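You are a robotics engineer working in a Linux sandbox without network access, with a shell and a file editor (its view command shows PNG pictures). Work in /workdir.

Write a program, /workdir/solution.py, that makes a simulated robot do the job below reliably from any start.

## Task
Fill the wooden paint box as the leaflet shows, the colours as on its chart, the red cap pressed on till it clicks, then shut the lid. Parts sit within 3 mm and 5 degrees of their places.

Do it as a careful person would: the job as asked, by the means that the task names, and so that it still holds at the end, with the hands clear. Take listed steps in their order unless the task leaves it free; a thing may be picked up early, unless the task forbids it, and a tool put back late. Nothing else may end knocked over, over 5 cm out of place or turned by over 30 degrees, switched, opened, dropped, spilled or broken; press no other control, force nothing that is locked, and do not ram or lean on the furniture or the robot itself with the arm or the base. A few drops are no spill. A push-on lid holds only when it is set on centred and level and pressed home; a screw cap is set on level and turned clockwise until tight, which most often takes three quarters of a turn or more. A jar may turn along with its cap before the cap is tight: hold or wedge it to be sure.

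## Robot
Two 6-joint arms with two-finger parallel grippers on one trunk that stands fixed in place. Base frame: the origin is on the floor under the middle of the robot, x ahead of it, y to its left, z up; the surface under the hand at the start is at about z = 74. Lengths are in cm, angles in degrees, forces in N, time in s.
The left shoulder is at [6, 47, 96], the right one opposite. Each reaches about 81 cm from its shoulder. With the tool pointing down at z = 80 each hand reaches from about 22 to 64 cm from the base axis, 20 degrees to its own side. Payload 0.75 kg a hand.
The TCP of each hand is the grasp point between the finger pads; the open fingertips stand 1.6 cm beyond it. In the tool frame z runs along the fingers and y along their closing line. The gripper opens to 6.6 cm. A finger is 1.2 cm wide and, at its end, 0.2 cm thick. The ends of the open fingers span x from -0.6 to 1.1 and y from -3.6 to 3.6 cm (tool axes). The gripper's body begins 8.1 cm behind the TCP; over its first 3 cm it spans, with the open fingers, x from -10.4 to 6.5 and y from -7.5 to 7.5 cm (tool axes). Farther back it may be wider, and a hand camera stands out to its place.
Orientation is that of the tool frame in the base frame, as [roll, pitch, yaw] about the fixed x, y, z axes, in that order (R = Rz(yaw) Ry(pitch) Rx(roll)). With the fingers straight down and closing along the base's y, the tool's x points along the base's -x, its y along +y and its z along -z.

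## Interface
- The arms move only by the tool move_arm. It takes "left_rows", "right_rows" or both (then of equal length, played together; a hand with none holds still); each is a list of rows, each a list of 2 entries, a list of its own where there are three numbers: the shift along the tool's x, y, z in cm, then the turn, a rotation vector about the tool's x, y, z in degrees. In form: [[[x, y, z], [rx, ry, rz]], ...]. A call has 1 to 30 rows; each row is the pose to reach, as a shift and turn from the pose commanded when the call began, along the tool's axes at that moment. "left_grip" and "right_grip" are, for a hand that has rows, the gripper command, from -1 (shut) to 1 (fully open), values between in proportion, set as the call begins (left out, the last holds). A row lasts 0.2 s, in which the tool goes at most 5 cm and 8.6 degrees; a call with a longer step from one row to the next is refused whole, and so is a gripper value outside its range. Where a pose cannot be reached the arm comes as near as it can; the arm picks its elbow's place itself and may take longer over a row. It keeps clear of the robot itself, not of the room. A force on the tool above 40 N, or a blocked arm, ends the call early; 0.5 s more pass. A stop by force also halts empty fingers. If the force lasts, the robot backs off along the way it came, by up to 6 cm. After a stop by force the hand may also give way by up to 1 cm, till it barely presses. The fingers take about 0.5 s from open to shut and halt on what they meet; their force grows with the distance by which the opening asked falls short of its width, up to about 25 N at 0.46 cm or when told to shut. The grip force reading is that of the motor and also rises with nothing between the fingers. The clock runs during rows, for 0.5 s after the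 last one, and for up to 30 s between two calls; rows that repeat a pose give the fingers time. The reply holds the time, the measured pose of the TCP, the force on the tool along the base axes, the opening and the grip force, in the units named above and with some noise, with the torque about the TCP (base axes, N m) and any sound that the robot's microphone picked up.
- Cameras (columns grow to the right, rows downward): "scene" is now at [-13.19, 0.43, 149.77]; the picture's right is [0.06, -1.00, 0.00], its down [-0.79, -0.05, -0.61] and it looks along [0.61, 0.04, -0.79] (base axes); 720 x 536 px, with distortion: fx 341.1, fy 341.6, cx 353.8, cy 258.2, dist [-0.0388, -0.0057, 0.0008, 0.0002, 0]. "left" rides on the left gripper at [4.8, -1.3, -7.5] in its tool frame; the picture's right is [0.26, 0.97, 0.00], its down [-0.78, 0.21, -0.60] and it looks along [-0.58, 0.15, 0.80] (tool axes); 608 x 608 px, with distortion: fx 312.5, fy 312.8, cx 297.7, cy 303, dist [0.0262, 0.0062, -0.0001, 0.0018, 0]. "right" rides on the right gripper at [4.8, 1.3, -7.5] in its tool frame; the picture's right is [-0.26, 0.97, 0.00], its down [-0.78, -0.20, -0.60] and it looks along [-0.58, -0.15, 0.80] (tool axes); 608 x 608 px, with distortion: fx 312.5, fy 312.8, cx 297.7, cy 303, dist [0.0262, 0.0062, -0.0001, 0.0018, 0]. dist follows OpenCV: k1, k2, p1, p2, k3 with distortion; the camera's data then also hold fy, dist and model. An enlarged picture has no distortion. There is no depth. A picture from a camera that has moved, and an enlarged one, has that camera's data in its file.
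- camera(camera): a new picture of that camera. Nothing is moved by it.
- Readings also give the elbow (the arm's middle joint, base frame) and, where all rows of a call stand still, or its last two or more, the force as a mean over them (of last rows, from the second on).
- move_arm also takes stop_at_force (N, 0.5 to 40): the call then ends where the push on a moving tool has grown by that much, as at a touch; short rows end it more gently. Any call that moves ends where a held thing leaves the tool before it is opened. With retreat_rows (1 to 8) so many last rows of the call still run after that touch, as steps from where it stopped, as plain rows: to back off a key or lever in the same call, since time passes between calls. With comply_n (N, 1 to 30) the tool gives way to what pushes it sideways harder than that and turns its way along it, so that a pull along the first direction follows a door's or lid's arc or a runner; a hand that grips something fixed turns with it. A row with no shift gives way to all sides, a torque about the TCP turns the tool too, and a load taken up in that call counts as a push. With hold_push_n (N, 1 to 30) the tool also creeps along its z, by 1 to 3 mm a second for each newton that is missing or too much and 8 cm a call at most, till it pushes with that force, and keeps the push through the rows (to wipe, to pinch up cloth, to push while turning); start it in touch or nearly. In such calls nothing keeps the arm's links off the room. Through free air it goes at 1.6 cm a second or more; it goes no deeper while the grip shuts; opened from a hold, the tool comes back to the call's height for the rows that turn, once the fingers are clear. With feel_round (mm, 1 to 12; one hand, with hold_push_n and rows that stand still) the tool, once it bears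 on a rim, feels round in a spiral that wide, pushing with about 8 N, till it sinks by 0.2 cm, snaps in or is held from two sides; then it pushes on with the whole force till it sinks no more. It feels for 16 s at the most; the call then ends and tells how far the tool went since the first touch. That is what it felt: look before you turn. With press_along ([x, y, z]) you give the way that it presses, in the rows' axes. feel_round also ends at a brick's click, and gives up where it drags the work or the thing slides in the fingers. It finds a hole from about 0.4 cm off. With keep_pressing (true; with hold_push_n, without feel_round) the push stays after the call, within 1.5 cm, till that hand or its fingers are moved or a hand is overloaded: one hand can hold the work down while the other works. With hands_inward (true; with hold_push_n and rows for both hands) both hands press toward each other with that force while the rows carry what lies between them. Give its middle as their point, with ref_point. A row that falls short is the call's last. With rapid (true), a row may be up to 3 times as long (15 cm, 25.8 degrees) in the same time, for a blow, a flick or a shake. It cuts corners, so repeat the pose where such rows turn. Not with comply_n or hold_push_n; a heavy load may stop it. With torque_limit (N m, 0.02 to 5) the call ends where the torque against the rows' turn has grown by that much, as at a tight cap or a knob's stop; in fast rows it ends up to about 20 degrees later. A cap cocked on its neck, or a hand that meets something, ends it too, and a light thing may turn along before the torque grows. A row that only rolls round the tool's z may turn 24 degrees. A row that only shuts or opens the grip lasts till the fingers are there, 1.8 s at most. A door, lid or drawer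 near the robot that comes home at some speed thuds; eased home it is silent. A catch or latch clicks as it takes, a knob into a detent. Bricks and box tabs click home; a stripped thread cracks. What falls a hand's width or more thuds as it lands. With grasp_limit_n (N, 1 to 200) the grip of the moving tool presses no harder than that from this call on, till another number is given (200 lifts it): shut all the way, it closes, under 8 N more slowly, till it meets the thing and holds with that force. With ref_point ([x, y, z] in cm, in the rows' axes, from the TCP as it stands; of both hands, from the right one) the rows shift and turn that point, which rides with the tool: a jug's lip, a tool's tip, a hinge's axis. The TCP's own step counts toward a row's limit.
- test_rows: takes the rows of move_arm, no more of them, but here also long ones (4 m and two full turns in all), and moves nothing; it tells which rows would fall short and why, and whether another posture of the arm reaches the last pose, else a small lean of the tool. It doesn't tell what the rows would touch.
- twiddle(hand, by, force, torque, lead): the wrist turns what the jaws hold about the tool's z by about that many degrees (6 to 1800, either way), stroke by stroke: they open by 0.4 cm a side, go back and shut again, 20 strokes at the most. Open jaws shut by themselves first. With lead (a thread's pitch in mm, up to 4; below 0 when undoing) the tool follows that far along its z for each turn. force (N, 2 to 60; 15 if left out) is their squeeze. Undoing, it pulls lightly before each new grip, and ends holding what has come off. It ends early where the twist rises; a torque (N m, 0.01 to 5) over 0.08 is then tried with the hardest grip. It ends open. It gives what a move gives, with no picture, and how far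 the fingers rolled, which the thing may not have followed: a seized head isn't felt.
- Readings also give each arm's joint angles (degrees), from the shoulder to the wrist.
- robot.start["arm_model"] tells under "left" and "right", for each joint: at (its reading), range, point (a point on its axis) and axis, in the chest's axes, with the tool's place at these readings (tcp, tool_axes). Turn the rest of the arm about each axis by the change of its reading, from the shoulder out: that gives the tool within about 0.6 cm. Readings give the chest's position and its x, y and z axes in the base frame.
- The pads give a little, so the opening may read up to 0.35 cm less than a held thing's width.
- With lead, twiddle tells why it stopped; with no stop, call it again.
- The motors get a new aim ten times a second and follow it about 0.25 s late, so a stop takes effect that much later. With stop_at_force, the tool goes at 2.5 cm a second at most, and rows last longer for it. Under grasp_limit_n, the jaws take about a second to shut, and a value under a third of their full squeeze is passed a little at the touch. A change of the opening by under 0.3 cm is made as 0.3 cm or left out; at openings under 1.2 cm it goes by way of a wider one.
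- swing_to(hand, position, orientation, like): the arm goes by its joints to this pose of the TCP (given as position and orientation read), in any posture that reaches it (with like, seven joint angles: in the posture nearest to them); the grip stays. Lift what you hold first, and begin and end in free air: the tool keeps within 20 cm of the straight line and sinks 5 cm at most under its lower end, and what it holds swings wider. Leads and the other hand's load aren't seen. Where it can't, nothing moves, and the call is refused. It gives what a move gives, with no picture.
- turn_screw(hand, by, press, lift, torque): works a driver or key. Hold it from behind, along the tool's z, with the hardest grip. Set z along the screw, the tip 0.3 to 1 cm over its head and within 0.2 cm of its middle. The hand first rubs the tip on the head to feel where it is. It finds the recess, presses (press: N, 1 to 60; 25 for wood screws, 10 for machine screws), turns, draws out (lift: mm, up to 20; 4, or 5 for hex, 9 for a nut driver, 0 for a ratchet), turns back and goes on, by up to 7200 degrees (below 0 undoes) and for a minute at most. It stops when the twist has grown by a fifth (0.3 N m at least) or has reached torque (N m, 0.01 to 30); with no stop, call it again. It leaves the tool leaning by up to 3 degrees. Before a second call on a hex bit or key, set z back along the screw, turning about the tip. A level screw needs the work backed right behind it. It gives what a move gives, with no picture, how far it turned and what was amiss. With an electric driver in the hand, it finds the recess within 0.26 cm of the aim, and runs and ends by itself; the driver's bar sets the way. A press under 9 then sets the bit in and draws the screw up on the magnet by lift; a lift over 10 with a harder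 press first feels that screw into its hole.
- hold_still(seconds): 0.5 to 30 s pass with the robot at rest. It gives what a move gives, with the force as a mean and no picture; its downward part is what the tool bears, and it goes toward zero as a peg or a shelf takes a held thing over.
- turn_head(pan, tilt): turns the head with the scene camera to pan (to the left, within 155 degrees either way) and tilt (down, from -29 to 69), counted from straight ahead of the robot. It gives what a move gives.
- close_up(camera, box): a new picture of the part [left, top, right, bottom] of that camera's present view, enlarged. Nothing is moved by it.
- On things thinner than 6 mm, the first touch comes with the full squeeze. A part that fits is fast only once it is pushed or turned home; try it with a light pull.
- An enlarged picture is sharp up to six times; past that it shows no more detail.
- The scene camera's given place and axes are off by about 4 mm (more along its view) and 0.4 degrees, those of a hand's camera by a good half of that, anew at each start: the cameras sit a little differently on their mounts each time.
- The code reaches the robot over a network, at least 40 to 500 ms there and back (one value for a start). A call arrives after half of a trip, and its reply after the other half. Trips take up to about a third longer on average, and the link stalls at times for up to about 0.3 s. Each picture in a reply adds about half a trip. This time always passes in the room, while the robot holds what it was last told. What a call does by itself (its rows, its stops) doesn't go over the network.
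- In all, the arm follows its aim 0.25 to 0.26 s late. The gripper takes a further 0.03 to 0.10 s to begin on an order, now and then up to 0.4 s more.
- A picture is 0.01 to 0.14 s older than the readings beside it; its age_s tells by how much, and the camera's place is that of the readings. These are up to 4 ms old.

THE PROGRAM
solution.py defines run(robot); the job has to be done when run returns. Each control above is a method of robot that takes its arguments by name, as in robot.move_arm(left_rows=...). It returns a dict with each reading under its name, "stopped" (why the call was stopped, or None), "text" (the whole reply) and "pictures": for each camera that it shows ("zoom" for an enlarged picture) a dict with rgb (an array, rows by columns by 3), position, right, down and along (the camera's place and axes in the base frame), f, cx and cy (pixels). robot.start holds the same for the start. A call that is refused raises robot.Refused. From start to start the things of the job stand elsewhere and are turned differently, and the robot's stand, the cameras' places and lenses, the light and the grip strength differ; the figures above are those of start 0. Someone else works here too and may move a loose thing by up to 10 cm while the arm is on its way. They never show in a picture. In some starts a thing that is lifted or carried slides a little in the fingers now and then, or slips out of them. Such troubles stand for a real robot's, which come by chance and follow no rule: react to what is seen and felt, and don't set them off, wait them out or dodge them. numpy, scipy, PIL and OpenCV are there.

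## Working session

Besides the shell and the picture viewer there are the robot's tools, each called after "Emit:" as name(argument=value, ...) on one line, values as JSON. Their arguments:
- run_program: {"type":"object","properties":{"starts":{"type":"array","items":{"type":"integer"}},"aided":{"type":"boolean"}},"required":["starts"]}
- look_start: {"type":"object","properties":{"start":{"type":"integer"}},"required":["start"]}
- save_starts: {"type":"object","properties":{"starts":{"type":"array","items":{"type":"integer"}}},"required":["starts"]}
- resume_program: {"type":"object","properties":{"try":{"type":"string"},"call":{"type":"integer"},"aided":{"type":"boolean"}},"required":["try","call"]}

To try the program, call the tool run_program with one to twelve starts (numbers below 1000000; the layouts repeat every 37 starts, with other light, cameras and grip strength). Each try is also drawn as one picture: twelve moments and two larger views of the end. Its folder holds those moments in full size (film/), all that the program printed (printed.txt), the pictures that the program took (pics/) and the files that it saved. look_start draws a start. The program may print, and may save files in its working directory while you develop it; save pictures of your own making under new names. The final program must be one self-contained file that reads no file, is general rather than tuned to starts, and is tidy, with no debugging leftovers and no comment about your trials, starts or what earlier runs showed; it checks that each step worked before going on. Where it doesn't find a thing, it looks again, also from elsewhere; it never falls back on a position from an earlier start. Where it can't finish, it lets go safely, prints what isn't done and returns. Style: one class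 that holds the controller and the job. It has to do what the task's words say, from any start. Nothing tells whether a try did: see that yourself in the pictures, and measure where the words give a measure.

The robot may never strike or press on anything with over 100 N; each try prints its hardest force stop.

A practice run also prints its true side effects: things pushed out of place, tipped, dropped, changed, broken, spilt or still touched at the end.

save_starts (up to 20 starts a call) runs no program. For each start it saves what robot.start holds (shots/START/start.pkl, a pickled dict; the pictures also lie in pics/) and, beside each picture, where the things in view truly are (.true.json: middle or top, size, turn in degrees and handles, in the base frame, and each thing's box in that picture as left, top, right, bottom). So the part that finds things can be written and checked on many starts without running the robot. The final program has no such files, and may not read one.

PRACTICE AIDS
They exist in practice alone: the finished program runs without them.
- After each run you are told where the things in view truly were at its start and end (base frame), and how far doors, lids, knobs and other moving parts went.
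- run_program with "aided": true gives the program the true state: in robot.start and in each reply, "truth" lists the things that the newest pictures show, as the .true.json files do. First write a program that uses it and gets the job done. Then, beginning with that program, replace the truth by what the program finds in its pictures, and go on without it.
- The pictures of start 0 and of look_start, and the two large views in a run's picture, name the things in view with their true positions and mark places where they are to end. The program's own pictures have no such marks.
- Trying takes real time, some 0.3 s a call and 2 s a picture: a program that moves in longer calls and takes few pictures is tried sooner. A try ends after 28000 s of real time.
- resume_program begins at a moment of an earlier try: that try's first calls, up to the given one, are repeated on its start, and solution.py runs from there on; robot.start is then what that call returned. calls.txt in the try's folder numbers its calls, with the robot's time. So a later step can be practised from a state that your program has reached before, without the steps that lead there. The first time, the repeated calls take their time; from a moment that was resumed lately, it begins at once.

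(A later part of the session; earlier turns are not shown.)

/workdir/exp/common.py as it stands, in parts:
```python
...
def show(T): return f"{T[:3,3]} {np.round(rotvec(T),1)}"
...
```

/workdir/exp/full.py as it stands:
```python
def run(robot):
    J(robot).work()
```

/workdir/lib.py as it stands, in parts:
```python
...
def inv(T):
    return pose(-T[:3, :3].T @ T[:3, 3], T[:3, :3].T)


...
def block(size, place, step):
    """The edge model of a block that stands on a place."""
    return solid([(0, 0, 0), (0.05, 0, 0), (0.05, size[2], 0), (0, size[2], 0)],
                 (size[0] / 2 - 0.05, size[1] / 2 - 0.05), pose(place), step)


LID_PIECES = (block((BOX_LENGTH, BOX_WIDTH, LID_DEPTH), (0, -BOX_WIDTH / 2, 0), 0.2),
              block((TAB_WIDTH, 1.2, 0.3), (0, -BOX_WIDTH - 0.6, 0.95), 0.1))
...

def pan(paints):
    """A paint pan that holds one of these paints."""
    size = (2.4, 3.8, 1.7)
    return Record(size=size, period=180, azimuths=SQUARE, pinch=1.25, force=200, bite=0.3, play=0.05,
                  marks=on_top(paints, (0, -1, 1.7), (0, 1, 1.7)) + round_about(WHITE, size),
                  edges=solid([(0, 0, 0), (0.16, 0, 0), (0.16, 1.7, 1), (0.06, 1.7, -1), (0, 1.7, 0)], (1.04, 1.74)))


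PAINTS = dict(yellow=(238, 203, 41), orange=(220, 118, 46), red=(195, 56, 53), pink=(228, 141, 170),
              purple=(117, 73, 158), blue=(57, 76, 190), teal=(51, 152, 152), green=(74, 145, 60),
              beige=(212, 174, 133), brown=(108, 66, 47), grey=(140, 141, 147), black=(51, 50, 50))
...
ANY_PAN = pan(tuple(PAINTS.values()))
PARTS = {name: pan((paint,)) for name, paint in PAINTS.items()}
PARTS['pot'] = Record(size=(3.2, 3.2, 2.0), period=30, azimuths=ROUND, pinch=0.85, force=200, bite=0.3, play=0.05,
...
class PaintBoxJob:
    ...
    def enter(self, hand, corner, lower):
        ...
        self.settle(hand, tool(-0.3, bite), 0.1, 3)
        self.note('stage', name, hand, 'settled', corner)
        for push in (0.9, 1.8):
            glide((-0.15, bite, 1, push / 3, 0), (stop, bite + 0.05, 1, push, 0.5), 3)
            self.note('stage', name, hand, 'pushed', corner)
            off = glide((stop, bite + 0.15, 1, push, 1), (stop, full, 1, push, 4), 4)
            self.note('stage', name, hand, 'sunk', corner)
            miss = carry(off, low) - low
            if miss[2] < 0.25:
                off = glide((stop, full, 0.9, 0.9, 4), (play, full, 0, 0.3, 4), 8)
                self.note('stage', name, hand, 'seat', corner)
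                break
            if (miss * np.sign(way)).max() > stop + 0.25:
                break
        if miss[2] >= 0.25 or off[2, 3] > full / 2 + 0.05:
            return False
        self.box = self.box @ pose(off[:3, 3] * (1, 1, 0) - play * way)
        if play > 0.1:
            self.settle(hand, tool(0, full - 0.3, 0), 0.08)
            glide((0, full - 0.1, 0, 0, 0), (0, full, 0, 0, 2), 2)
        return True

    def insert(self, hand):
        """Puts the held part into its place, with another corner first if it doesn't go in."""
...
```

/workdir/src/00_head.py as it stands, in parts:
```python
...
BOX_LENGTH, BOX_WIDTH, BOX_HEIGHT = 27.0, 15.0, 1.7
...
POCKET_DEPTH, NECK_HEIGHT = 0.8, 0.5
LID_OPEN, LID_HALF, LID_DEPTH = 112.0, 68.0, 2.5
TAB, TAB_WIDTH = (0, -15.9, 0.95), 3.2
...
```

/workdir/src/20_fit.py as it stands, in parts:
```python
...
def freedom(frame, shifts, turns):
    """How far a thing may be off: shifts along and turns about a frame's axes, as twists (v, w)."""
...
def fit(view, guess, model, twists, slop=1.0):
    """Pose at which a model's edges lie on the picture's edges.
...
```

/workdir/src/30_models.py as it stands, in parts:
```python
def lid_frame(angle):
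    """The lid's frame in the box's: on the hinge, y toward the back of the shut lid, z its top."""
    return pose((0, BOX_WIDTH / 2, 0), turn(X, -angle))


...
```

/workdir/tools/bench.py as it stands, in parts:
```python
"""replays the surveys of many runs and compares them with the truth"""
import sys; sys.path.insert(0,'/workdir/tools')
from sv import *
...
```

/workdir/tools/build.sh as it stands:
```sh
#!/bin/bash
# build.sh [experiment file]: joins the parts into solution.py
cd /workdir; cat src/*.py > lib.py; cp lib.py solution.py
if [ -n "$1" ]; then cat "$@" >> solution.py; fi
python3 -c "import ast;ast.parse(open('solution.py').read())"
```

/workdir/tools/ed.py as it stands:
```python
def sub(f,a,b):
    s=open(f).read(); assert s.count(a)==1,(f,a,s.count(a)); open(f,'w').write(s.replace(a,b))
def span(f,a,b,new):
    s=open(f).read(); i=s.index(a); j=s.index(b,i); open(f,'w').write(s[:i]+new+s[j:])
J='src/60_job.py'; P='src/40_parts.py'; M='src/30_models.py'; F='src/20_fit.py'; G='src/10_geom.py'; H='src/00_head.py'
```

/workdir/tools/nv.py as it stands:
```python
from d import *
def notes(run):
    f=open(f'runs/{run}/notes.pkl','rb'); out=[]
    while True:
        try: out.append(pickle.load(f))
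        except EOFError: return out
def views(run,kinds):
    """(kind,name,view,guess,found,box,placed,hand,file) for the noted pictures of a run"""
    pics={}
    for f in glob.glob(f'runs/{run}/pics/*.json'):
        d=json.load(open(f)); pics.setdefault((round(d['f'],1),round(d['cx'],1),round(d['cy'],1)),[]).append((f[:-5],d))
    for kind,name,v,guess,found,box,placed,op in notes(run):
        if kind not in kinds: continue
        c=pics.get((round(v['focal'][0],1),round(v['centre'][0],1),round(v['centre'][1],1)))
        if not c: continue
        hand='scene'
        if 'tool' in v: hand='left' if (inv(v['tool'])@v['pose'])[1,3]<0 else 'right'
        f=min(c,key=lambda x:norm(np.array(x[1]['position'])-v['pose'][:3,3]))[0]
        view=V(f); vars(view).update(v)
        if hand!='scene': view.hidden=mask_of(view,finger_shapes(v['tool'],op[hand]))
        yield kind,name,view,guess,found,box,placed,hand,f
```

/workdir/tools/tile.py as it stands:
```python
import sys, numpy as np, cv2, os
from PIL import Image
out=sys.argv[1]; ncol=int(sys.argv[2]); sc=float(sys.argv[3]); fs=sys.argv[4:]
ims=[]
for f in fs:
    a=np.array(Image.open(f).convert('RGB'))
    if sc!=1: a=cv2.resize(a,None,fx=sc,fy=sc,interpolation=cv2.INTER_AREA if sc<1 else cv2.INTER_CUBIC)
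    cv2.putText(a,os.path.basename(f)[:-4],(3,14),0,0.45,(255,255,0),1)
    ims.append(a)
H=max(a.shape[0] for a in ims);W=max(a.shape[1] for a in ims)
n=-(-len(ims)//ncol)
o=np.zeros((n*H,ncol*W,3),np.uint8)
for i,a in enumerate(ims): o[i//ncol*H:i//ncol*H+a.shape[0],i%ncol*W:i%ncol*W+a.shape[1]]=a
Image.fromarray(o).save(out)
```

```bash
cd /workdir; cat > /tmp/e.py <<'E'
import sys; sys.path.insert(0,'/workdir/tools')
from ed import *
sub(P,"PARTS = {name: pan((paint,)) for name, paint in PAINTS.items()}","PARTS = {name: pan((paint, with_sheen(paint))) for name, paint in PAINTS.items()}")
sub(P,'def pan(paints):','''def with_sheen(colour):
    """A glossy colour as it looks in the shade, where it mirrors the room."""
    return tuple(0.65 * np.array(colour) + 22)


def pan(paints):''')
E
python3 /tmp/e.py; tools/build.sh exp/common.py exp/full.py; cat tools/bench.py; grep -B12 -A12 "ERR" runs/037_start187/log.txt | grep -v merit | cut -c1-220
```

```text
"""replays the surveys of many runs and compares them with the truth"""
import sys; sys.path.insert(0,'/workdir/tools')
from sv import *
import lib
from multiprocessing import Pool
def first_tile(run):
    z=sorted(int(os.path.basename(f)[:3]) for f in glob.glob(f'runs/{run}/pics/*_zoom.png') if os.path.basename(f)[3]=='_')
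    for n in z:
        if all(n+k in z for k in range(7)): return n+1 if run[:3]!='025' else n
def start_box(run):
    for l in open(f'runs/{run}/log.txt') if os.path.exists(f'runs/{run}/log.txt') else []:
        if 'room box' in l:
            a=[float(x) for x in l.split('room box')[1].split('{')[0].replace('[',' ').replace(']',' ').split()]
            return flat(a[0],a[1],DECK,a[5])
def one(run):
    s=int(run.split('start')[1]); j=replay(run,start_box(run))
    j.merits={}; j.cols={}
    def note(kind,group,options):
        for n in group:
            o=sorted((o for o in options if o[1]==n),key=lambda o:-o[0])
            if o: j.merits[n]=(o[0][0],max([m for m,_,f in o if norm(f.spot-o[0][2].spot)>2],default=0))
    j.note=note
    t=time.time(); j.survey(ORDER); t=time.time()-t
    tr=truth(s); out=[]
    offs={}
    for name in ORDER:
        k=[k for k in tr if name==k.split()[0] and 'pan' in k or name in k.split() and name not in COLOURS and (name!='pot' or 'cap' not in k)]
        if name not in j.poses: out.append(name+' MISSING'); continue
        if k: offs[name]=j.poses[name][:2,3]-tr[k[0]]['centre'][:2]
    m=np.median(list(offs.values()),0)
    out+=[f'{n} off {norm(o-m):.1f}' for n,o in offs.items() if norm(o-m)>1.6]
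    out+=[f'{n} tilt {tilt_of(T):.0f}' for n,T in j.poses.items() if tilt_of(T)>12]
    mer=getattr(j,'merits',{})
    return f"{run} {t:.0f}s {out} "+' '.join(f'{n}:{a:.2f}/{b:.2f}' for n,(a,b) in mer.items() if a<float(sys.argv[1]) or a-b<.2)
if __name__=='__main__':
    cv2.setNumThreads(1)
    runs=sys.argv[2:] or [os.path.basename(r) for r in sorted(glob.glob('runs/02[4-7]_*'))]
    with Pool(2) as p:
        for r in p.imap(one,runs): print(r,flush=True)
 897.8 #489 load black [-0.08 -0.02 -0.  ] [-0.7  0.7  0. ] met 0.59 n 183 disc 0.02 tilt 11
 897.8 #489 box box [0.02 0.01 0.04] [-0.3 -0.4  0.1] met 0.91 n 633  
 902.6 #492 over black (-1, 1) corner [ 0.22 -0.42  0.21] rot [-6.4 -9.3 -0. ] F [3.3, -2.0, -5.3] w 3.67 q [ 49.  53.  60.  24.  63. 127.] trim [-0.04 -0.25 -0.03 -0.01 -0.06 -0.15]
 906.4 #495 settled black (-1, 1) corner [ 0.26 -0.28 -0.24] rot [-5.9 -9.6 -0.1] F [-6.3, 7.7, 2.8] w 3.67 q [ 49.  53.  60.  24.  62. 126.] trim [-0.03 -0.03 -0.14  0.06 -0.1  -0.08]
 907.9 #496 pushed black (-1, 1) corner [-0.05  0.03 -0.29] rot [-5.6 -9.1 -0.7] F [-13.7, 9.3, 2.0] w 3.67 q [ 49.  53.  60.  24.  62. 126.] trim [-0.03 -0.03 -0.14  0.06 -0.1  -0.08]
 909.7 #497 sunk black (-1, 1) corner [ 0.04  0.02 -0.73] rot [-5.  -8.9 -1. ] F [-4.3, -3.6, 7.1] w 3.67 q [ 49.  53.  60.  23.  61. 126.] trim [-0.03 -0.03 -0.14  0.06 -0.1  -0.08]
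 912.2 #498 seat black (-1, 1) corner [-0.1   0.04 -0.75] rot [ 0.6  0.2 -0.5] F [-10.8, 11.7, 6.4] w 3.67 q [ 53.  55.  56.  10.  64. 136.] trim [-0.03 -0.03 -0.14  0.06 -0.1  -0.08]
 919.6 #504 box box [ 0.02  0.03 -0.01] [-0.2  0.   0. ] met 0.91 n 1020  
 919.6 #504 seated black [-0.01 -0.    0.02] [-0.1 -0.2 -0.5] met 0.55 n 172 disc 0.02 
 919.6 #504 snug black snug 0.55 loose 0.55 discord 0.02 [-0.01 -0.    0.02] [-0.1 -0.2 -0.5]
 919.6 #504 PLAN pot left az 180 lean 30 cost 4.8 stage None
 928.7 #507 sight pot [ 0.1  -1.37  0.14] [-0.2 -0.2  0. ] met 0.09 n 36 disc 0.07 tilt 30
 928.7 #507 ERR pot the pot is not where it was
 955.9 #522 PLAN pot right az -30 lean 7 cost 0.4 stage None
 969.0 #525 sight pot [-0.14 -0.19  0.2 ] [-1.   1.6  0. ] met 0.72 n 324 disc 0.14 tilt 21
 973.0 #528 sight pot [-0.01  0.03 -0.02] [0.1 0.  0. ] met 0.69 n 297 disc 0.14 tilt 21
 976.8 #530 grip pot [0.02 0.07 0.  ] [-0.2 -0.1 -0.1]
 988.5 #535 load pot [ 0.01  0.   -0.21] [1.2 1.9 0. ] met 0.76 n 266 disc 0.12 tilt 9
 988.5 #535 box box [ 0.02 -0.11  0.01] [-0.  -0.1  0.1] met 0.90 n 616  
 992.9 #538 over pot (1, -1) corner [-0.39  0.45  0.56] rot [ 5.2  5.2 -0.1] F [2.0, 1.3, 2.0] w 3.02 q [54. 38. 87. -4. 42. 11.] trim [ 0.04  0.03  0.3  -0.04 -0.25 -0.19]
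 997.0 #541 settled pot (1, -1) corner [-0.26  0.25 -0.27] rot [5.1 5.2 0.1] F [-0.3, -0.2, 0.2] w 3.02 q [54. 39. 88. -3. 41. 11.] trim [ 0.1   0.06  0.13 -0.2  -0.17  0.01]
 998.5 #542 pushed pot (1, -1) corner [ 0.09  0.   -0.49] rot [5.2 5.1 0.1] F [9.7, 9.9, -4.0] w 3.02 q [54. 38. 89. -4. 40. 11.] trim [ 0.1   0.06  0.13 -0.2  -0.17  0.01]
--
1241.0 #671 over vial (-1, 1) corner [0.38 0.03 0.29] rot [-0.1 -6.   0.1] F [-2.9, -5.2, 2.1] w 1.66 q [ 56.  36.  92.  -0.  50. 162.] trim [ 0.09  0.07 -0.17 -0.15  0.17  0.23]
1244.0 #673 settled vial (-1, 1) corner [ 0.25 -0.03 -0.6 ] rot [ 0.1 -6.2 -0. ] F [-5.0, -9.7, 3.8] w 1.66 q [ 57.  37.  92.  -1.  49. 162.] trim [ 0.05  0.08 -0.13 -0.11  0.13  0.15]
1245.6 #674 pushed vial (-1, 1) corner [-0.22 -0.05 -0.72] rot [-0.  -6.1 -0.1] F [-5.3, -12.0, 3.7] w 1.66 q [ 57.  38.  91.  -0.  49. 162.] trim [ 0.05  0.08 -0.13 -0.11  0.13  0.15]
1247.3 #675 sunk vial (-1, 1) corner [-0.23 -0.06 -0.73] rot [-0.2 -6.2 -0.1] F [-2.6, -6.9, 7.8] w 1.66 q [ 57.  38.  90.  -0.  50. 162.] trim [ 0.05  0.08 -0.13 -0.11  0.13  0.15]
1249.9 #676 seat vial (-1, 1) corner [-0.29 -0.02 -0.33] rot [ 0.2  0.  -0. ] F [3.1, 3.7, 7.4] w 1.66 q [ 56.  35.  97.   3.  41. 158.] trim [ 0.05  0.08 -0.13 -0.11  0.13  0.15]
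1254.6 #680 load vial [-0.   -0.01  0.01] [0.  0.1 0.3] met 0.75 n 213 disc 0.22 
1254.6 #680 box box [ 0.01 -0.02  0.03] [0.  0.1 0.1] met 0.80 n 164  
1258.2 #682 over vial (1, 1) corner [-0.22  0.13  0.26] rot [0.2 6.  0.4] F [0.1, -1.9, 2.2] w 1.66 q [ 54.  32. 102.  10.  34. 152.] trim [ 0.1   0.02  0.11 -0.02 -0.07  0.26]
1263.5 #686 settled vial (1, 1) corner [-0.53  0.02 -0.54] rot [0.4 6.5 0.1] F [1.6, 1.3, 0.9] w 1.66 q [ 54.  33. 102.  10.  32. 152.] trim [ 0.08  0.11  0.31  0.14  0.1  -0.1 ]
1265.0 #687 pushed vial (1, 1) corner [ 0.01 -0.07 -0.54] rot [0.2 6.7 0.1] F [2.9, 7.7, -4.2] w 1.66 q [ 54.  32. 104.  11.  31. 151.] trim [ 0.08  0.11  0.31  0.14  0.1  -0.1 ]
1266.8 #688 sunk vial (1, 1) corner [ 0.03 -0.06 -0.55] rot [0.3 6.6 0.4] F [-0.5, 3.7, 7.8] w 1.66 q [ 54.  32. 104.  11.  31. 150.] trim [ 0.08  0.11  0.31  0.14  0.1  -0.1 ]
1269.3 #689 seat vial (1, 1) corner [ 0.1  -0.04 -0.32] rot [0.1 0.2 0.1] F [-3.6, -6.6, 11.6] w 1.66 q [ 55.  34.  98.   4.  40. 158.] trim [ 0.08  0.11  0.31  0.14  0.1  -0.1 ]
1270.8 #690 ERR vial the vial does not go into its place
1286.8 #696 load vial [ 0.04 -0.   -0.  ] [-0.  -0.1  0.1] met 0.82 n 239 disc 0.18 
1300.9 #705 PLAN vial right az 180 lean -7 cost 1.6 stage None
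1311.7 #708 sight vial [-0.02 -0.04  0.33] [-0.  -0.5 -0.2] met 0.73 n 269 disc 0.10 
1316.0 #711 sight vial [0.   0.04 0.  ] [-0.   0.  -0.2] met 0.80 n 292 disc 0.11 
1320.9 #714 grip vial [-0.06 -0.02  0.  ] [ 0.1 -0.2 -0.1]
1330.0 #719 load vial [-0.13 -0.01  0.04] [-0.  -0.   0.7] met 0.80 n 220 disc 0.20 
1330.0 #719 box box [ 0.08 -0.06  0.02] [ 0.1 -0.  -0.1] met 0.78 n 139  
1332.3 #720 over vial (-1, 1) corner [0.19 0.01 0.32] rot [ 0.1 -6.2  0.2] F [1.3, 1.3, 3.5] w 1.66 q [ 57.  36.  91.  -1.  51. 163.] trim [-0.04 -0.06  0.14  0.05 -0.07  0.02]
1337.6 #724 settled vial (-1, 1) corner [ 0.24 -0.   -0.51] rot [ 0. -6. -0.] F [2.8, 6.2, -0.4] w 1.66 q [ 56.  37.  92.  -1.  49. 163.] trim [-0.08  0.02  0.24 -0.11 -0.02  0.07]
1339.1 #725 pushed vial (-1, 1) corner [-0.2  -0.07 -0.69] rot [-0.1 -6.2 -0. ] F [-4.7, -10.1, 2.6] w 1.66 q [ 57.  38.  90.  -1.  50. 163.] trim [-0.08  0.02  0.24 -0.11 -0.02  0.07]
1340.8 #726 sunk vial (-1, 1) corner [-0.22 -0.08 -0.82] rot [-0.1 -6.2 -0.1] F [-1.1, -4.4, 8.4] w 1.66 q [ 57.  38.  90.  -1.  50. 163.] trim [-0.08  0.02  0.24 -0.11 -0.02  0.07]
1343.3 #727 seat vial (-1, 1) corner [-0.3  -0.05 -0.41] rot [-0.1 -0.   0. ] F [3.0, 7.8, 2.3] w 1.66 q [ 55.  35.  96.   4.  41. 159.] trim [-0.08  0.02  0.24 -0.11 -0.02  0.07]
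```

```bash
cd /workdir; sed -n '/PLAN vial/,$p' runs/037_start187/log.txt | grep -v merit | cut -c1-190 | sed -n 1,22p;  sed -n '/1343.3/,$p' runs/037_start187/log.txt | grep -v merit | cut -c1-190 | head -12; grep -h "seat vial" runs/03[347]*/log.txt | cut -c1-130; ls runs/037_start187/*vial*
```

```text
1174.9 #636 PLAN vial right az 180 lean -7 cost 1.5 stage None
1189.8 #640 sight vial [-0.06 -0.02  0.33] [-0.  -0.2 -0.1] met 0.72 n 264 disc 0.07 
1194.2 #643 sight vial [ 0.04  0.01 -0.02] [-0.  -0.3  0.1] met 0.71 n 258 disc 0.13 
1197.9 #645 grip vial [-0.04  0.08 -0.08] [-0.  -0.1  0. ]
1206.0 #650 load vial [-0.15 -0.01  0.19] [0.  0.2 0.1] met 0.74 n 214 disc 0.21 
1206.0 #650 box box [-0.04 -0.02  0.06] [ 0.3  0.  -0.1] met 0.69 n 154  
1208.4 #651 over vial (1, 1) corner [-0.35 -0.    0.41] rot [-0.1  6.5  0.4] F [2.1, 1.1, 3.0] w 1.66 q [ 54.  32. 102.  10.  34. 151.] trim [ 0.05  0.08 -0.02 -0.27 -0.02  0.3 ]
1211.6 #653 settled vial (1, 1) corner [-0.28  0.02 -0.57] rot [-0.1  6.1 -0.1] F [0.0, -1.6, 1.1] w 1.66 q [ 54.  33. 102.  10.  33. 152.] trim [ 0.09  0.05  0.03 -0.32 -0.1   0.3 ]
1213.2 #654 pushed vial (1, 1) corner [ 0.05  0.15 -0.56] rot [0.6 6.4 0.3] F [5.4, 8.7, -4.1] w 1.66 q [ 54.  32. 103.  10.  32. 151.] trim [ 0.09  0.05  0.03 -0.32 -0.1   0.3 ]
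1215.0 #655 sunk vial (1, 1) corner [ 0.04  0.15 -0.57] rot [0.7 6.4 0.4] F [-3.1, -0.2, 9.0] w 1.66 q [ 54.  32. 103.  10.  32. 151.] trim [ 0.09  0.05  0.03 -0.32 -0.1   0.3 ]
1217.5 #656 seat vial (1, 1) corner [ 0.06  0.14 -0.36] rot [0.5 0.4 0.3] F [-4.7, -8.9, 13.3] w 1.66 q [ 55.  35.  97.   3.  40. 158.] trim [ 0.09  0.05  0.03 -0.32 -0.1   0.3 ]
1222.2 #660 load vial [-0. -0.  0.] [ 0.  0. -0.] met 0.76 n 218 disc 0.19 
1222.2 #660 box box [0.01 0.   0.04] [0.2 0.2 0.1] met 0.72 n 160  
1225.9 #662 over vial (1, 1) corner [-0.38  0.02  0.28] rot [0.1 6.5 0.2] F [0.3, 1.6, 2.2] w 1.66 q [ 54.  32. 102.  10.  33. 151.] trim [ 0.02  0.05  0.16 -0.11 -0.08  0.07]
1227.8 #663 settled vial (1, 1) corner [-0.26  0.05 -0.58] rot [0.  6.1 0.2] F [-3.0, -4.3, 6.7] w 1.66 q [ 54.  33. 102.  10.  33. 151.] trim [ 0.02  0.05  0.16 -0.11 -0.08  0.07]
1229.4 #664 pushed vial (1, 1) corner [ 0.03  0.05 -0.57] rot [0.5 6.4 0. ] F [5.1, 11.4, -3.0] w 1.66 q [ 54.  32. 103.  10.  31. 151.] trim [ 0.02  0.05  0.16 -0.11 -0.08  0.07]
1231.1 #665 sunk vial (1, 1) corner [ 0.02  0.06 -0.58] rot [0.4 6.6 0.5] F [-0.6, 2.4, 7.6] w 1.66 q [ 54.  32. 103.  10.  31. 150.] trim [ 0.02  0.05  0.16 -0.11 -0.08  0.07]
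1233.6 #666 seat vial (1, 1) corner [ 0.07  0.06 -0.36] rot [0.4 0.4 0. ] F [-4.1, -7.4, 11.5] w 1.66 q [ 55.  35.  98.   3.  40. 158.] trim [ 0.02  0.05  0.16 -0.11 -0.08  0.07]
1238.3 #670 load vial [ 0.    0.01 -0.01] [-0.  -0.1 -0.3] met 0.76 n 215 disc 0.22 
1238.3 #670 box box [-0.01  0.   -0.03] [-0.  -0.  -0.1] met 0.73 n 122  
1241.0 #671 over vial (-1, 1) corner [0.38 0.03 0.29] rot [-0.1 -6.   0.1] F [-2.9, -5.2, 2.1] w 1.66 q [ 56.  36.  92.  -0.  50. 162.] trim [ 0.09  0.07 -0.17 -0.15  0.17  0.23]
1244.0 #673 settled vial (-1, 1) corner [ 0.25 -0.03 -0.6 ] rot [ 0.1 -6.2 -0. ] F [-5.0, -9.7, 3.8] w 1.66 q [ 57.  37.  92.  -1.  49. 162.] trim [ 0.05  0.08 -0.13 -0.11  0.13  0.15]
1343.3 #727 seat vial (-1, 1) corner [-0.3  -0.05 -0.41] rot [-0.1 -0.   0. ] F [3.0, 7.8, 2.3] w 1.66 q [ 55.  35.  96.   4.  41. 159.] trim [-0.08  0.02  0.24 -0.11 -0.02  0.07]
1357.3 #738 box box [0.09 0.12 0.21] [-0.4  0.7 -0. ] met 0.82 n 275  
1357.3 #738 seated vial [-0.07  0.01 -0.04] [ 0.  -0.3  0.2] met 0.82 n 303 disc 0.11 
1357.3 #738 snug vial snug 0.82 loose 0.82 discord 0.11 [-0.07  0.01 -0.04] [ 0.  -0.3  0.2]
1357.3 #738 PLAN brush right az 0 lean 7 cost 3.8 stage None
1369.3 #742 sight brush [-0.33 -0.92  0.79] [ 0.  -0.2  0.7] met 0.79 n 169 disc 0.11 
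1372.9 #745 sight brush [-0.02  0.01  0.03] [0.  0.2 0. ] met 0.85 n 176 disc 0.11 
1377.2 #748 grip brush [ 0.01 -0.09 -0.05] [ 0.2 -0.   0. ]
1388.6 #753 load brush [ 0.03 -0.01  0.  ] [ 0.  -0.1  0.2] met 0.64 n 90 disc 0.15 
1388.6 #753 box box [-0.02 -0.18 -0.26] [ 0.2 -0.4  0.2] met 0.87 n 534  
1393.2 #756 over brush (1, 1) corner [-0.21 -0.04  0.33] rot [-0.1  2.4  0.1] F [-3.1, -3.2, -3.5] w 1.04 q [ 61.  57.  51.   3.  62. -15.] trim [ 0.03 -0.26  0.2   0.01 -0.3   0.13]
1398.5 #760 settled brush (1, 1) corner [-0.36  0.06 -0.68] rot [ 0.   3.  -0.1] F [6.2, 10.3, -0.3] w 1.04 q [ 61.  58.  51.   4.  60. -15.] trim [ 0.1  -0.26  0.31 -0.05 -0.35  0.11]
1106.9 #626 seat vial (1, 1) corner [ 0.17  0.06 -0.6 ] rot [0.4 0.  0.2] F [-7.6, -8.2, 10.0] w 1.66 q [ 48.  45.  77.   5.  52. 
1251.0 #816 seat vial (1, 1) corner [ 0.24  0.04 -0.69] rot [0.4 0.1 0.2] F [-3.5, -6.7, 6.3] w 1.66 q [ 47.  30. 107.   1.  42. -
1212.4 #799 seat vial (-1, 1) corner [-0.14  0.03 -0.47] rot [ 0.  -0.1  0.2] F [2.9, 2.0, 8.8] w 1.66 q [ 34.  26. 115.  12.  34.
1157.9 #759 seat vial (1, 1) corner [ 0.15  0.05 -0.65] rot [0.2 0.1 0.3] F [-5.6, -6.6, 9.8] w 1.67 q [ 45.  29. 108.   0.  44. 1
1045.1 #662 seat vial (-1, 1) corner [-0.23  0.   -0.36] rot [ 0.  -0.1 -0.1] F [3.1, 4.8, 5.7] w 1.66 q [ 52.  42.  84.   3.  49.
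1057.7 #676 seat vial (1, 1) corner [ 0.22  0.05 -0.51] rot [0.  0.2 0.3] F [-7.1, -9.4, 9.3] w 1.65 q [ 49.  41.  85.  -1.  57. -
1235.1 #704 seat vial (1, 1) corner [ 0.11  0.05 -0.44] rot [0.2 0.2 0.1] F [-4.8, -7.4, 10.2] w 1.67 q [ 55.  37.  93.   5.  42. 
1165.7 #655 seat vial (-1, 1) corner [-0.28  0.03 -0.61] rot [ 0.3 -0.3  0.5] F [5.5, 6.6, 1.0] w 1.65 q [ 45.  34. 100.  16.  37.
1174.3 #825 seat vial (1, 1) corner [ 0.14  0.07 -0.33] rot [0.4 0.2 0.5] F [-6.0, -6.5, 10.6] w 1.68 q [ 49.  39.  89.   5.  52. 
1187.8 #836 seat vial (-1, 1) corner [-0.27  0.04 -0.35] rot [0.2 0.1 0.1] F [4.4, 5.9, 5.6] w 1.66 q [ 49.  39.  88.   5.  54. -3
1391.8 #751 seat vial (1, 1) corner [ 0.43  0.18 -0.7 ] rot [ 0.2 -0.2  0.6] F [-7.6, -6.9, 9.2] w 1.66 q [ 37.  38.  93.  18.  40
 973.9 #625 seat vial (1, 1) corner [ 0.21  0.08 -0.69] rot [0.2 0.1 0.3] F [-5.2, -8.1, 6.0] w 1.66 q [ 54.  43.  81.   1.  58. 1
1002.0 #661 seat vial (1, 1) corner [ 0.19  0.05 -0.54] rot [0.1 0.2 0.3] F [-4.8, -7.2, 9.4] w 1.66 q [ 52.  34.  99.  -1.  47. 1
1217.5 #656 seat vial (1, 1) corner [ 0.06  0.14 -0.36] rot [0.5 0.4 0.3] F [-4.7, -8.9, 13.3] w 1.66 q [ 55.  35.  97.   3.  40. 
1233.6 #666 seat vial (1, 1) corner [ 0.07  0.06 -0.36] rot [0.4 0.4 0. ] F [-4.1, -7.4, 11.5] w 1.66 q [ 55.  35.  98.   3.  40. 
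1249.9 #676 seat vial (-1, 1) corner [-0.29 -0.02 -0.33] rot [ 0.2  0.  -0. ] F [3.1, 3.7, 7.4] w 1.66 q [ 56.  35.  97.   3.  41.
1269.3 #689 seat vial (1, 1) corner [ 0.1  -0.04 -0.32] rot [0.1 0.2 0.1] F [-3.6, -6.6, 11.6] w 1.66 q [ 55.  34.  98.   4.  40. 
1343.3 #727 seat vial (-1, 1) corner [-0.3  -0.05 -0.41] rot [-0.1 -0.   0. ] F [3.0, 7.8, 2.3] w 1.66 q [ 55.  35.  96.   4.  41.
 927.2 #632 seat vial (1, 1) corner [ 0.17  0.08 -0.51] rot [0.3 0.  0.5] F [-4.7, -10.0, 10.0] w 1.66 q [ 60.  46.  75.   4.  51.
 927.4 #611 seat vial (1, 1) corner [ 0.14  0.01 -0.65] rot [-0.   0.4  0.1] F [-5.2, -9.6, 9.0] w 1.65 q [ 58.  43.  80.  -2.  58
1105.7 #638 seat vial (1, 1) corner [ 0.12 -0.08 -0.61] rot [0.1 0.1 0.4] F [-3.9, -7.2, 7.9] w 1.65 q [ 58.  40.  86.  -2.  51. -
1153.6 #684 seat vial (1, 1) corner [ 0.26  0.1  -0.56] rot [0.1 0.1 0.3] F [-3.9, -6.7, 10.1] w 1.64 q [ 57.  41.  85.  -0.  53. 
 990.2 #661 seat vial (1, 1) corner [ 0.26  0.14 -0.55] rot [0.5 0.3 0.6] F [-5.4, -8.5, 10.2] w 1.65 q [ 50.  33.  99.   3.  52. 
1082.3 #687 seat vial (1, 1) corner [ 0.22  0.09 -0.72] rot [0.1 0.3 0. ] F [-2.8, -6.9, 5.2] w 1.65 q [ 56.  35.  97.   1.  46. -
2394.4 #979 seat vial (1, 1) corner [ 0.26  0.04 -0.59] rot [ 0.2 -0.  -0.1] F [-6.0, -8.4, 11.8] w 1.66 q [ 57.  39.  89.  -0.  5
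 931.4 #609 seat vial (1, 1) corner [ 0.24  0.09 -0.56] rot [0.5 0.1 0.1] F [-3.8, -10.3, 9.2] w 1.66 q [ 59.  44.  79.   0.  47. 
runs/037_start187/n0640_sight_vial.jpg
runs/037_start187/n0643_sight_vial.jpg
runs/037_start187/n0650_load_vial.jpg
runs/037_start187/n0660_load_vial.jpg
runs/037_start187/n0670_load_vial.jpg
runs/037_start187/n0680_load_vial.jpg
runs/037_start187/n0696_load_vial.jpg
runs/037_start187/n0708_sight_vial.jpg
runs/037_start187/n0711_sight_vial.jpg
runs/037_start187/n0719_load_vial.jpg
runs/037_start187/n0738_seated_vial.jpg
runs/037_start187/n0777_seated_vial.jpg
runs/037_start187/state_738_vial.pkl
```

```bash
cd /workdir; cat > /tmp/e.py <<'E'
import sys; sys.path.insert(0,'/workdir/tools')
from ed import *
sub(J,"if miss[2] < 0.25:","if miss[2] < 0.2 + play:")
sub(J,"if miss[2] >= 0.25 or off[2, 3] > full / 2 + 0.05:","if miss[2] >= 0.2 + play or off[2, 3] > full / 2 + play:")
E
python3 /tmp/e.py; tools/build.sh exp/common.py exp/full.py; for s in 189 191; do grep -E " (box lid|lid |tab )" runs/037_start$s/log.txt | cut -c1-150; done; grep -h "box lid" runs/037*/log.txt | awk '{for(i=1;i<=NF;i++) if($i=="met") printf "%s ", $(i+1)}'; python3 tools/tile.py view/a.png 4 .6 runs/037_start189/*box_lid.jpg runs/037_start191/*box_lid.jpg
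```

```text
1031.6 #671 box lid [-0.1  -0.03  0.12] [ 0.4 -0.1 -0. ] met 0.73 n 267  tilt 112
1038.3 #674 tab left 12 3.2
1041.0 #675 lid left [-0.22  0.03  0.04] [ 0.2 -0.5  0.1] 3.2
1043.7 #676 lid left [-0.23  0.01  0.04] [ 0.3 -0.2  0.1] 3.2
1045.0 #677 lid left [-0.19  0.01  0.06] [ 0.1 -0.4  0.2] 3.2
1051.2 #683 box lid [-0.08 -0.01 -0.  ] [ 0.5 -0.   0. ] met 0.48 n 290  tilt 67
1056.4 #686 box lid [ 0.    0.01 -0.  ] [-39.2   0.1  -0.1] met 0.87 n 626  tilt 67
1056.4 #686 lid angle 67.21221600153937 [38.66  3.56 75.69] [ -0.  -0. -95.]
1066.3 #689 box lid [-0.07  0.44  0.2 ] [ 0.2 -0.1  0. ] met 0.76 n 478  tilt 67
1074.5 #694 tab left 12 3.17
1077.2 #695 lid left [-0.07 -0.05 -0.5 ] [ 0.  -0.   0.4] 3.2
1079.9 #696 lid left [ 0.81 -0.09 -0.08] [-0.3  0.9  0.6] 3.2
1082.6 #697 lid left [ 0.58 -0.09  0.06] [-0.1  0.6  0.3] 3.2
1085.2 #698 lid left [ 0.45 -0.11  0.  ] [0.1 0.5 0. ] 3.2
1087.9 #699 lid left [ 0.09 -0.14 -0.51] [-0.1  0.1 -0. ] 3.2
1089.7 #700 lid left [-0.06 -0.13 -0.7 ] [-0.1 -0.3  0.1] 3.2
1098.9 #708 box lid [ 0.11 -0.45  0.66] [-0.2 -0.   0. ] met 0.84 n 602  
1098.9 #708 lid angle 0.21114200948867975 [38.56  3.52 76.02] [ -0.   -0.  -94.9]
1213.1 #695 box lid [-0.13 -0.07  0.08] [0.5 0.1 0.1] met 0.77 n 280  tilt 111
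1222.4 #700 tab left 12 3.19
1225.2 #701 lid left [ 0.04 -0.04 -0.05] [ 0.1 -0.2  0.2] 3.19
1228.1 #702 lid left [ 0.09 -0.09  0.02] [ 0.1 -0.2  0.2] 3.19
1229.6 #703 lid left [ 0.03 -0.07  0.04] [ 0.2 -0.1  0.2] 3.19
1237.8 #709 box lid [ 0.07 -0.01 -0.06] [ 1.2  0.1 -0.1] met 0.49 n 301  tilt 66
1243.7 #712 box lid [-0.06  0.   -0.01] [-38.1   0.   -0. ] met 0.75 n 540  tilt 66
1243.7 #712 lid angle 66.14717435218684 [39.18  2.01 75.69] [ -0.   -0.  -90.9]
1256.8 #715 box lid [-0.    0.56  0.23] [-0.3  0.1 -0. ] met 0.80 n 490  tilt 66
1266.8 #721 tab left 12 3.19
1269.7 #722 lid left [ 0.03 -0.07 -0.67] [ 0.2 -0.1  0.4] 3.19
1272.6 #723 lid left [ 0.94 -0.07 -0.21] [0.3 0.6 0.4] 3.19
1275.4 #724 lid left [ 0.5  -0.12 -0.24] [0.6 0.5 0.1] 3.19
1278.3 #725 lid left [ 0.51 -0.14 -0.09] [ 0.6  0.7 -0.1] 3.16
1281.2 #726 lid left [ 0.1  -0.15 -0.59] [ 0.5  0.2 -0.4] 3.19
1283.0 #727 lid left [-0.05 -0.19 -0.74] [ 0.5  0.1 -0.1] 3.19
1293.4 #735 box lid [ 0.13 -0.3   0.51] [-0.  -0.   0.2] met 0.84 n 599  
1293.4 #735 lid angle 0.039496573342516744 [39.32  1.87 75.79] [ -0.   -0.  -90.8]
0.80 0.69 0.80 0.84 0.82 0.81 0.80 0.80 0.84 0.89 0.78 0.83 0.73 0.48 0.87 0.76 0.84 0.77 0.49 0.75 0.80 0.84 0.79 0.61 0.81 0.77 0.59 0.83 0.59 0.62 0.84 0.51 0.52 0.80 
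```

View /workdir/view/a.png

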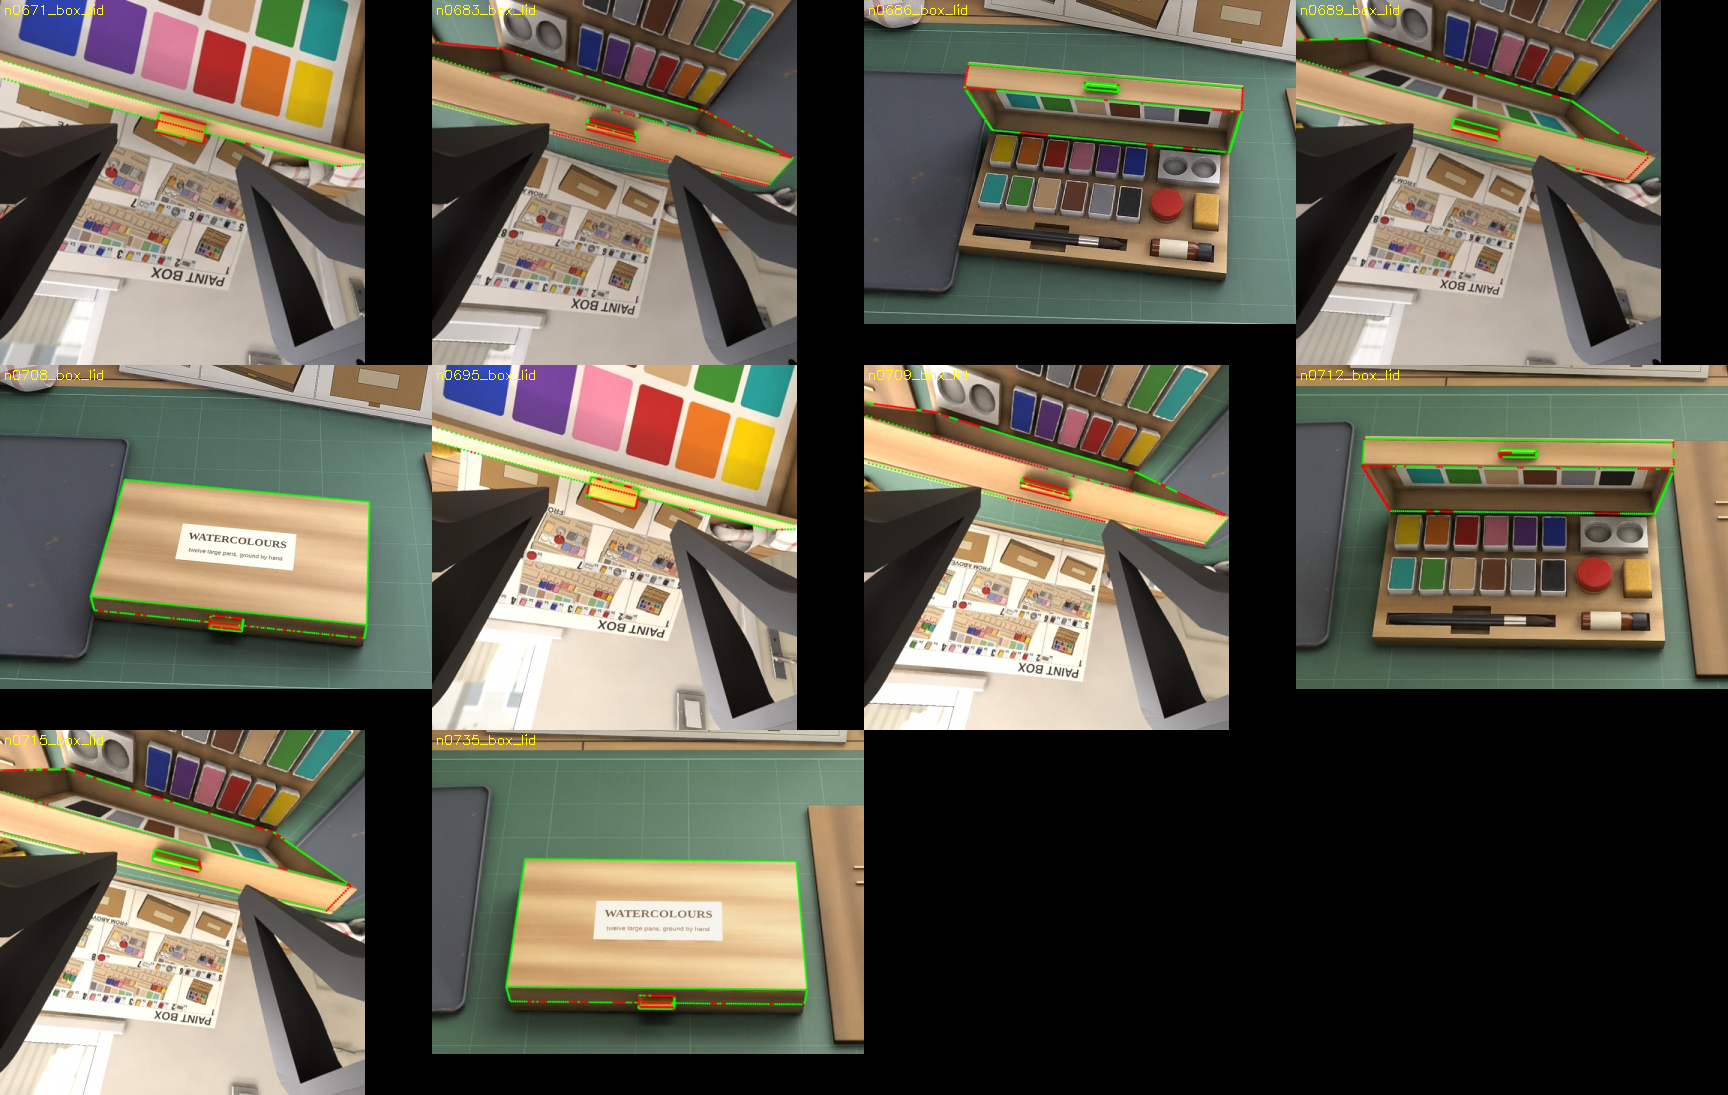

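```bash
cd /workdir; cat > tools/lidfit.py <<'E'
from nv import *
from multiprocessing import Pool
def one(run):
    out=[]
    for kind,name,view,guess,found,box,placed,hand,f in views(run,('box',)):
        if name!='lid': continue
        ang=np.degrees(np.arctan2(-found[2,1],found[2,2])); row=[]
        for depth in (2.2,2.3,2.4,2.5,2.6):
            pcs=(block((BOX_LENGTH, BOX_WIDTH, depth), (0, -BOX_WIDTH / 2, 0), 0.2),LID_PIECES[1])
            model=lambda eye: np.vstack([p(eye) for p in pcs])
            g=guess if hand!='scene' else found; off=.25
            tw=np.vstack([freedom(inv(lid_frame(ang)), (off, off, off / 3), (0, 0, 5 * off)),freedom(np.eye(4), 0, (2, 0, 0))])
            r=fit(view,g,model,tw); row.append(r.met)
            if depth==2.3: sh=show(inv(g)@r.pose)
        out.append((run,hand,ang,row,sh))
    return out
if __name__=='__main__':
    cv2.setNumThreads(1)
    with Pool(2) as p: rows=sum(p.map(one,[r for r in sorted(os.listdir('runs')) if r[:3] in ('036','037')]),[])
    for h,lo,hi in (('hand',100,120),('hand',50,100),('scene',50,120),('scene',-5,10)):
        R=[r for r in rows if (r[1]=='scene')==(h=='scene') and lo<r[2]<hi]
        print(h,lo,len(R),np.mean([r[3] for r in R],0),np.min([r[3] for r in R],0))
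        if h=='hand' and lo==50:
            for r in R: print('  ',r[0],np.round(r[3],2),r[4])
E
python3 tools/lidfit.py
```

```text
hand 100 16 [0.71 0.73 0.77 0.78 0.77] [0.6  0.64 0.66 0.61 0.69]
hand 50 18 [0.66 0.7  0.71 0.67 0.67] [0.54 0.55 0.63 0.49 0.6 ]
   036_start144 [0.67 0.66 0.85 0.73 0.7 ] [-0.03  0.08  0.29] rot [ 2.26 -0.06  0.03]
   036_start145 [0.7  0.72 0.76 0.78 0.7 ] [ 0.12  0.22 -0.05] rot [ 0.47  0.37 -0.16]
   036_start153 [0.54 0.82 0.8  0.87 0.7 ] [0.02 0.31 0.41] rot [-0.17 -0.32  0.13]
   036_start161 [0.76 0.8  0.7  0.72 0.74] [ 0.09  0.02 -0.18] rot [ 2.14  0.39 -0.18]
   036_start172 [0.67 0.6  0.7  0.57 0.67] [-0.08  0.1   0.1 ] rot [ 0.69 -0.03  0.01]
   036_start181 [0.65 0.67 0.68 0.72 0.76] [-0.06  0.08  0.25] rot [ 2.95 -0.18  0.08]
   037_start185 [0.6  0.77 0.7  0.7  0.6 ] [-0.06  0.43  0.17] rot [-0.02  0.02 -0.01]
   037_start186 [0.68 0.76 0.7  0.57 0.66] [0.06 0.39 0.1 ] rot [ 0.82  0.09 -0.04]
   037_start187 [0.6  0.73 0.7  0.8  0.61] [-0.17  0.22 -0.07] rot [-0.86  0.17 -0.07]
   037_start188 [0.68 0.69 0.68 0.62 0.67] [-0.07  0.41  0.11] rot [ 0.3  -0.13  0.05]
   037_start189 [0.6  0.65 0.64 0.49 0.6 ] [-0.14  0.36  0.05] rot [ 0.47 -0.08  0.03]
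   037_start189 [0.68 0.8  0.75 0.75 0.68] [-0.1   0.26  0.18] rot [ 0.26 -0.19  0.08]
   037_start191 [0.68 0.64 0.63 0.64 0.62] [ 0.14  0.04 -0.07] rot [ 1.37  0.43 -0.19]
   037_start191 [0.74 0.81 0.76 0.79 0.65] [-0.02  0.27  0.19] rot [-0.06  0.09 -0.04]
   037_start199 [0.62 0.64 0.69 0.61 0.62] [-0.08  0.06  0.08] rot [ 1.09 -0.17  0.07]
   037_start200 [0.69 0.62 0.69 0.6  0.69] [-0.14  0.27  0.12] rot [-0.03 -0.1   0.04]
   037_start207 [0.66 0.71 0.71 0.62 0.68] [0.14 0.31 0.26] rot [ 0.41 -0.61  0.26]
   037_start215 [0.64 0.55 0.67 0.53 0.63] [0.08 0.11 0.08] rot [ 0.28 -0.23  0.1 ]
scene 50 2 [0.74 0.85 0.78 0.86 0.73] [0.71 0.85 0.76 0.85 0.67]
scene -5 16 [0.72 0.76 0.84 0.8  0.74] [0.68 0.7  0.73 0.69 0.66]
```

```bash
cd /workdir; sed -i 's/^LID_OPEN, LID_HALF, LID_DEPTH = 112.0, 68.0, 2.5/LID_OPEN, LID_HALF, LID_DEPTH = 112.0, 68.0, 2.4/' src/00_head.py; tools/build.sh exp/common.py exp/full.py; grep -l slipped runs/*/printed.txt; cat runs/03[0-7]*/printed.txt | sed 's/the [a-z]* /the X /' | sort | uniq -c | sort -rn | head -20
```

```text
runs/024_start8/printed.txt
     32 Trying again: no hold was found for the blue.
     21 The paint box is filled and shut.
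     17 Trying again: no hold was found for the beige.
     16 Trying again: the X is not where it was.
     16 Trying again: no hold was found for the purple.
     15 Trying again: the X did not get round the black.
     10 Left for now: the X could not be put in.
      6 Left for now: the X is not to be seen.
      5 Trying again: the X has moved.
      5 Trying again: the X does not go into its place.
      1 Trying again: the X did not get round the vial.
      1 Trying again: the X arm has no free way.
      1 Not done: putting in the purple, putting in the blue, putting in the beige, shutting the lid.
      1 Not done: putting in the blue, shutting the lid.
      1 Not done: putting in the black, shutting the lid.
      1 Not done: putting in the beige, putting in the brown, putting in the brush, shutting the lid.
```

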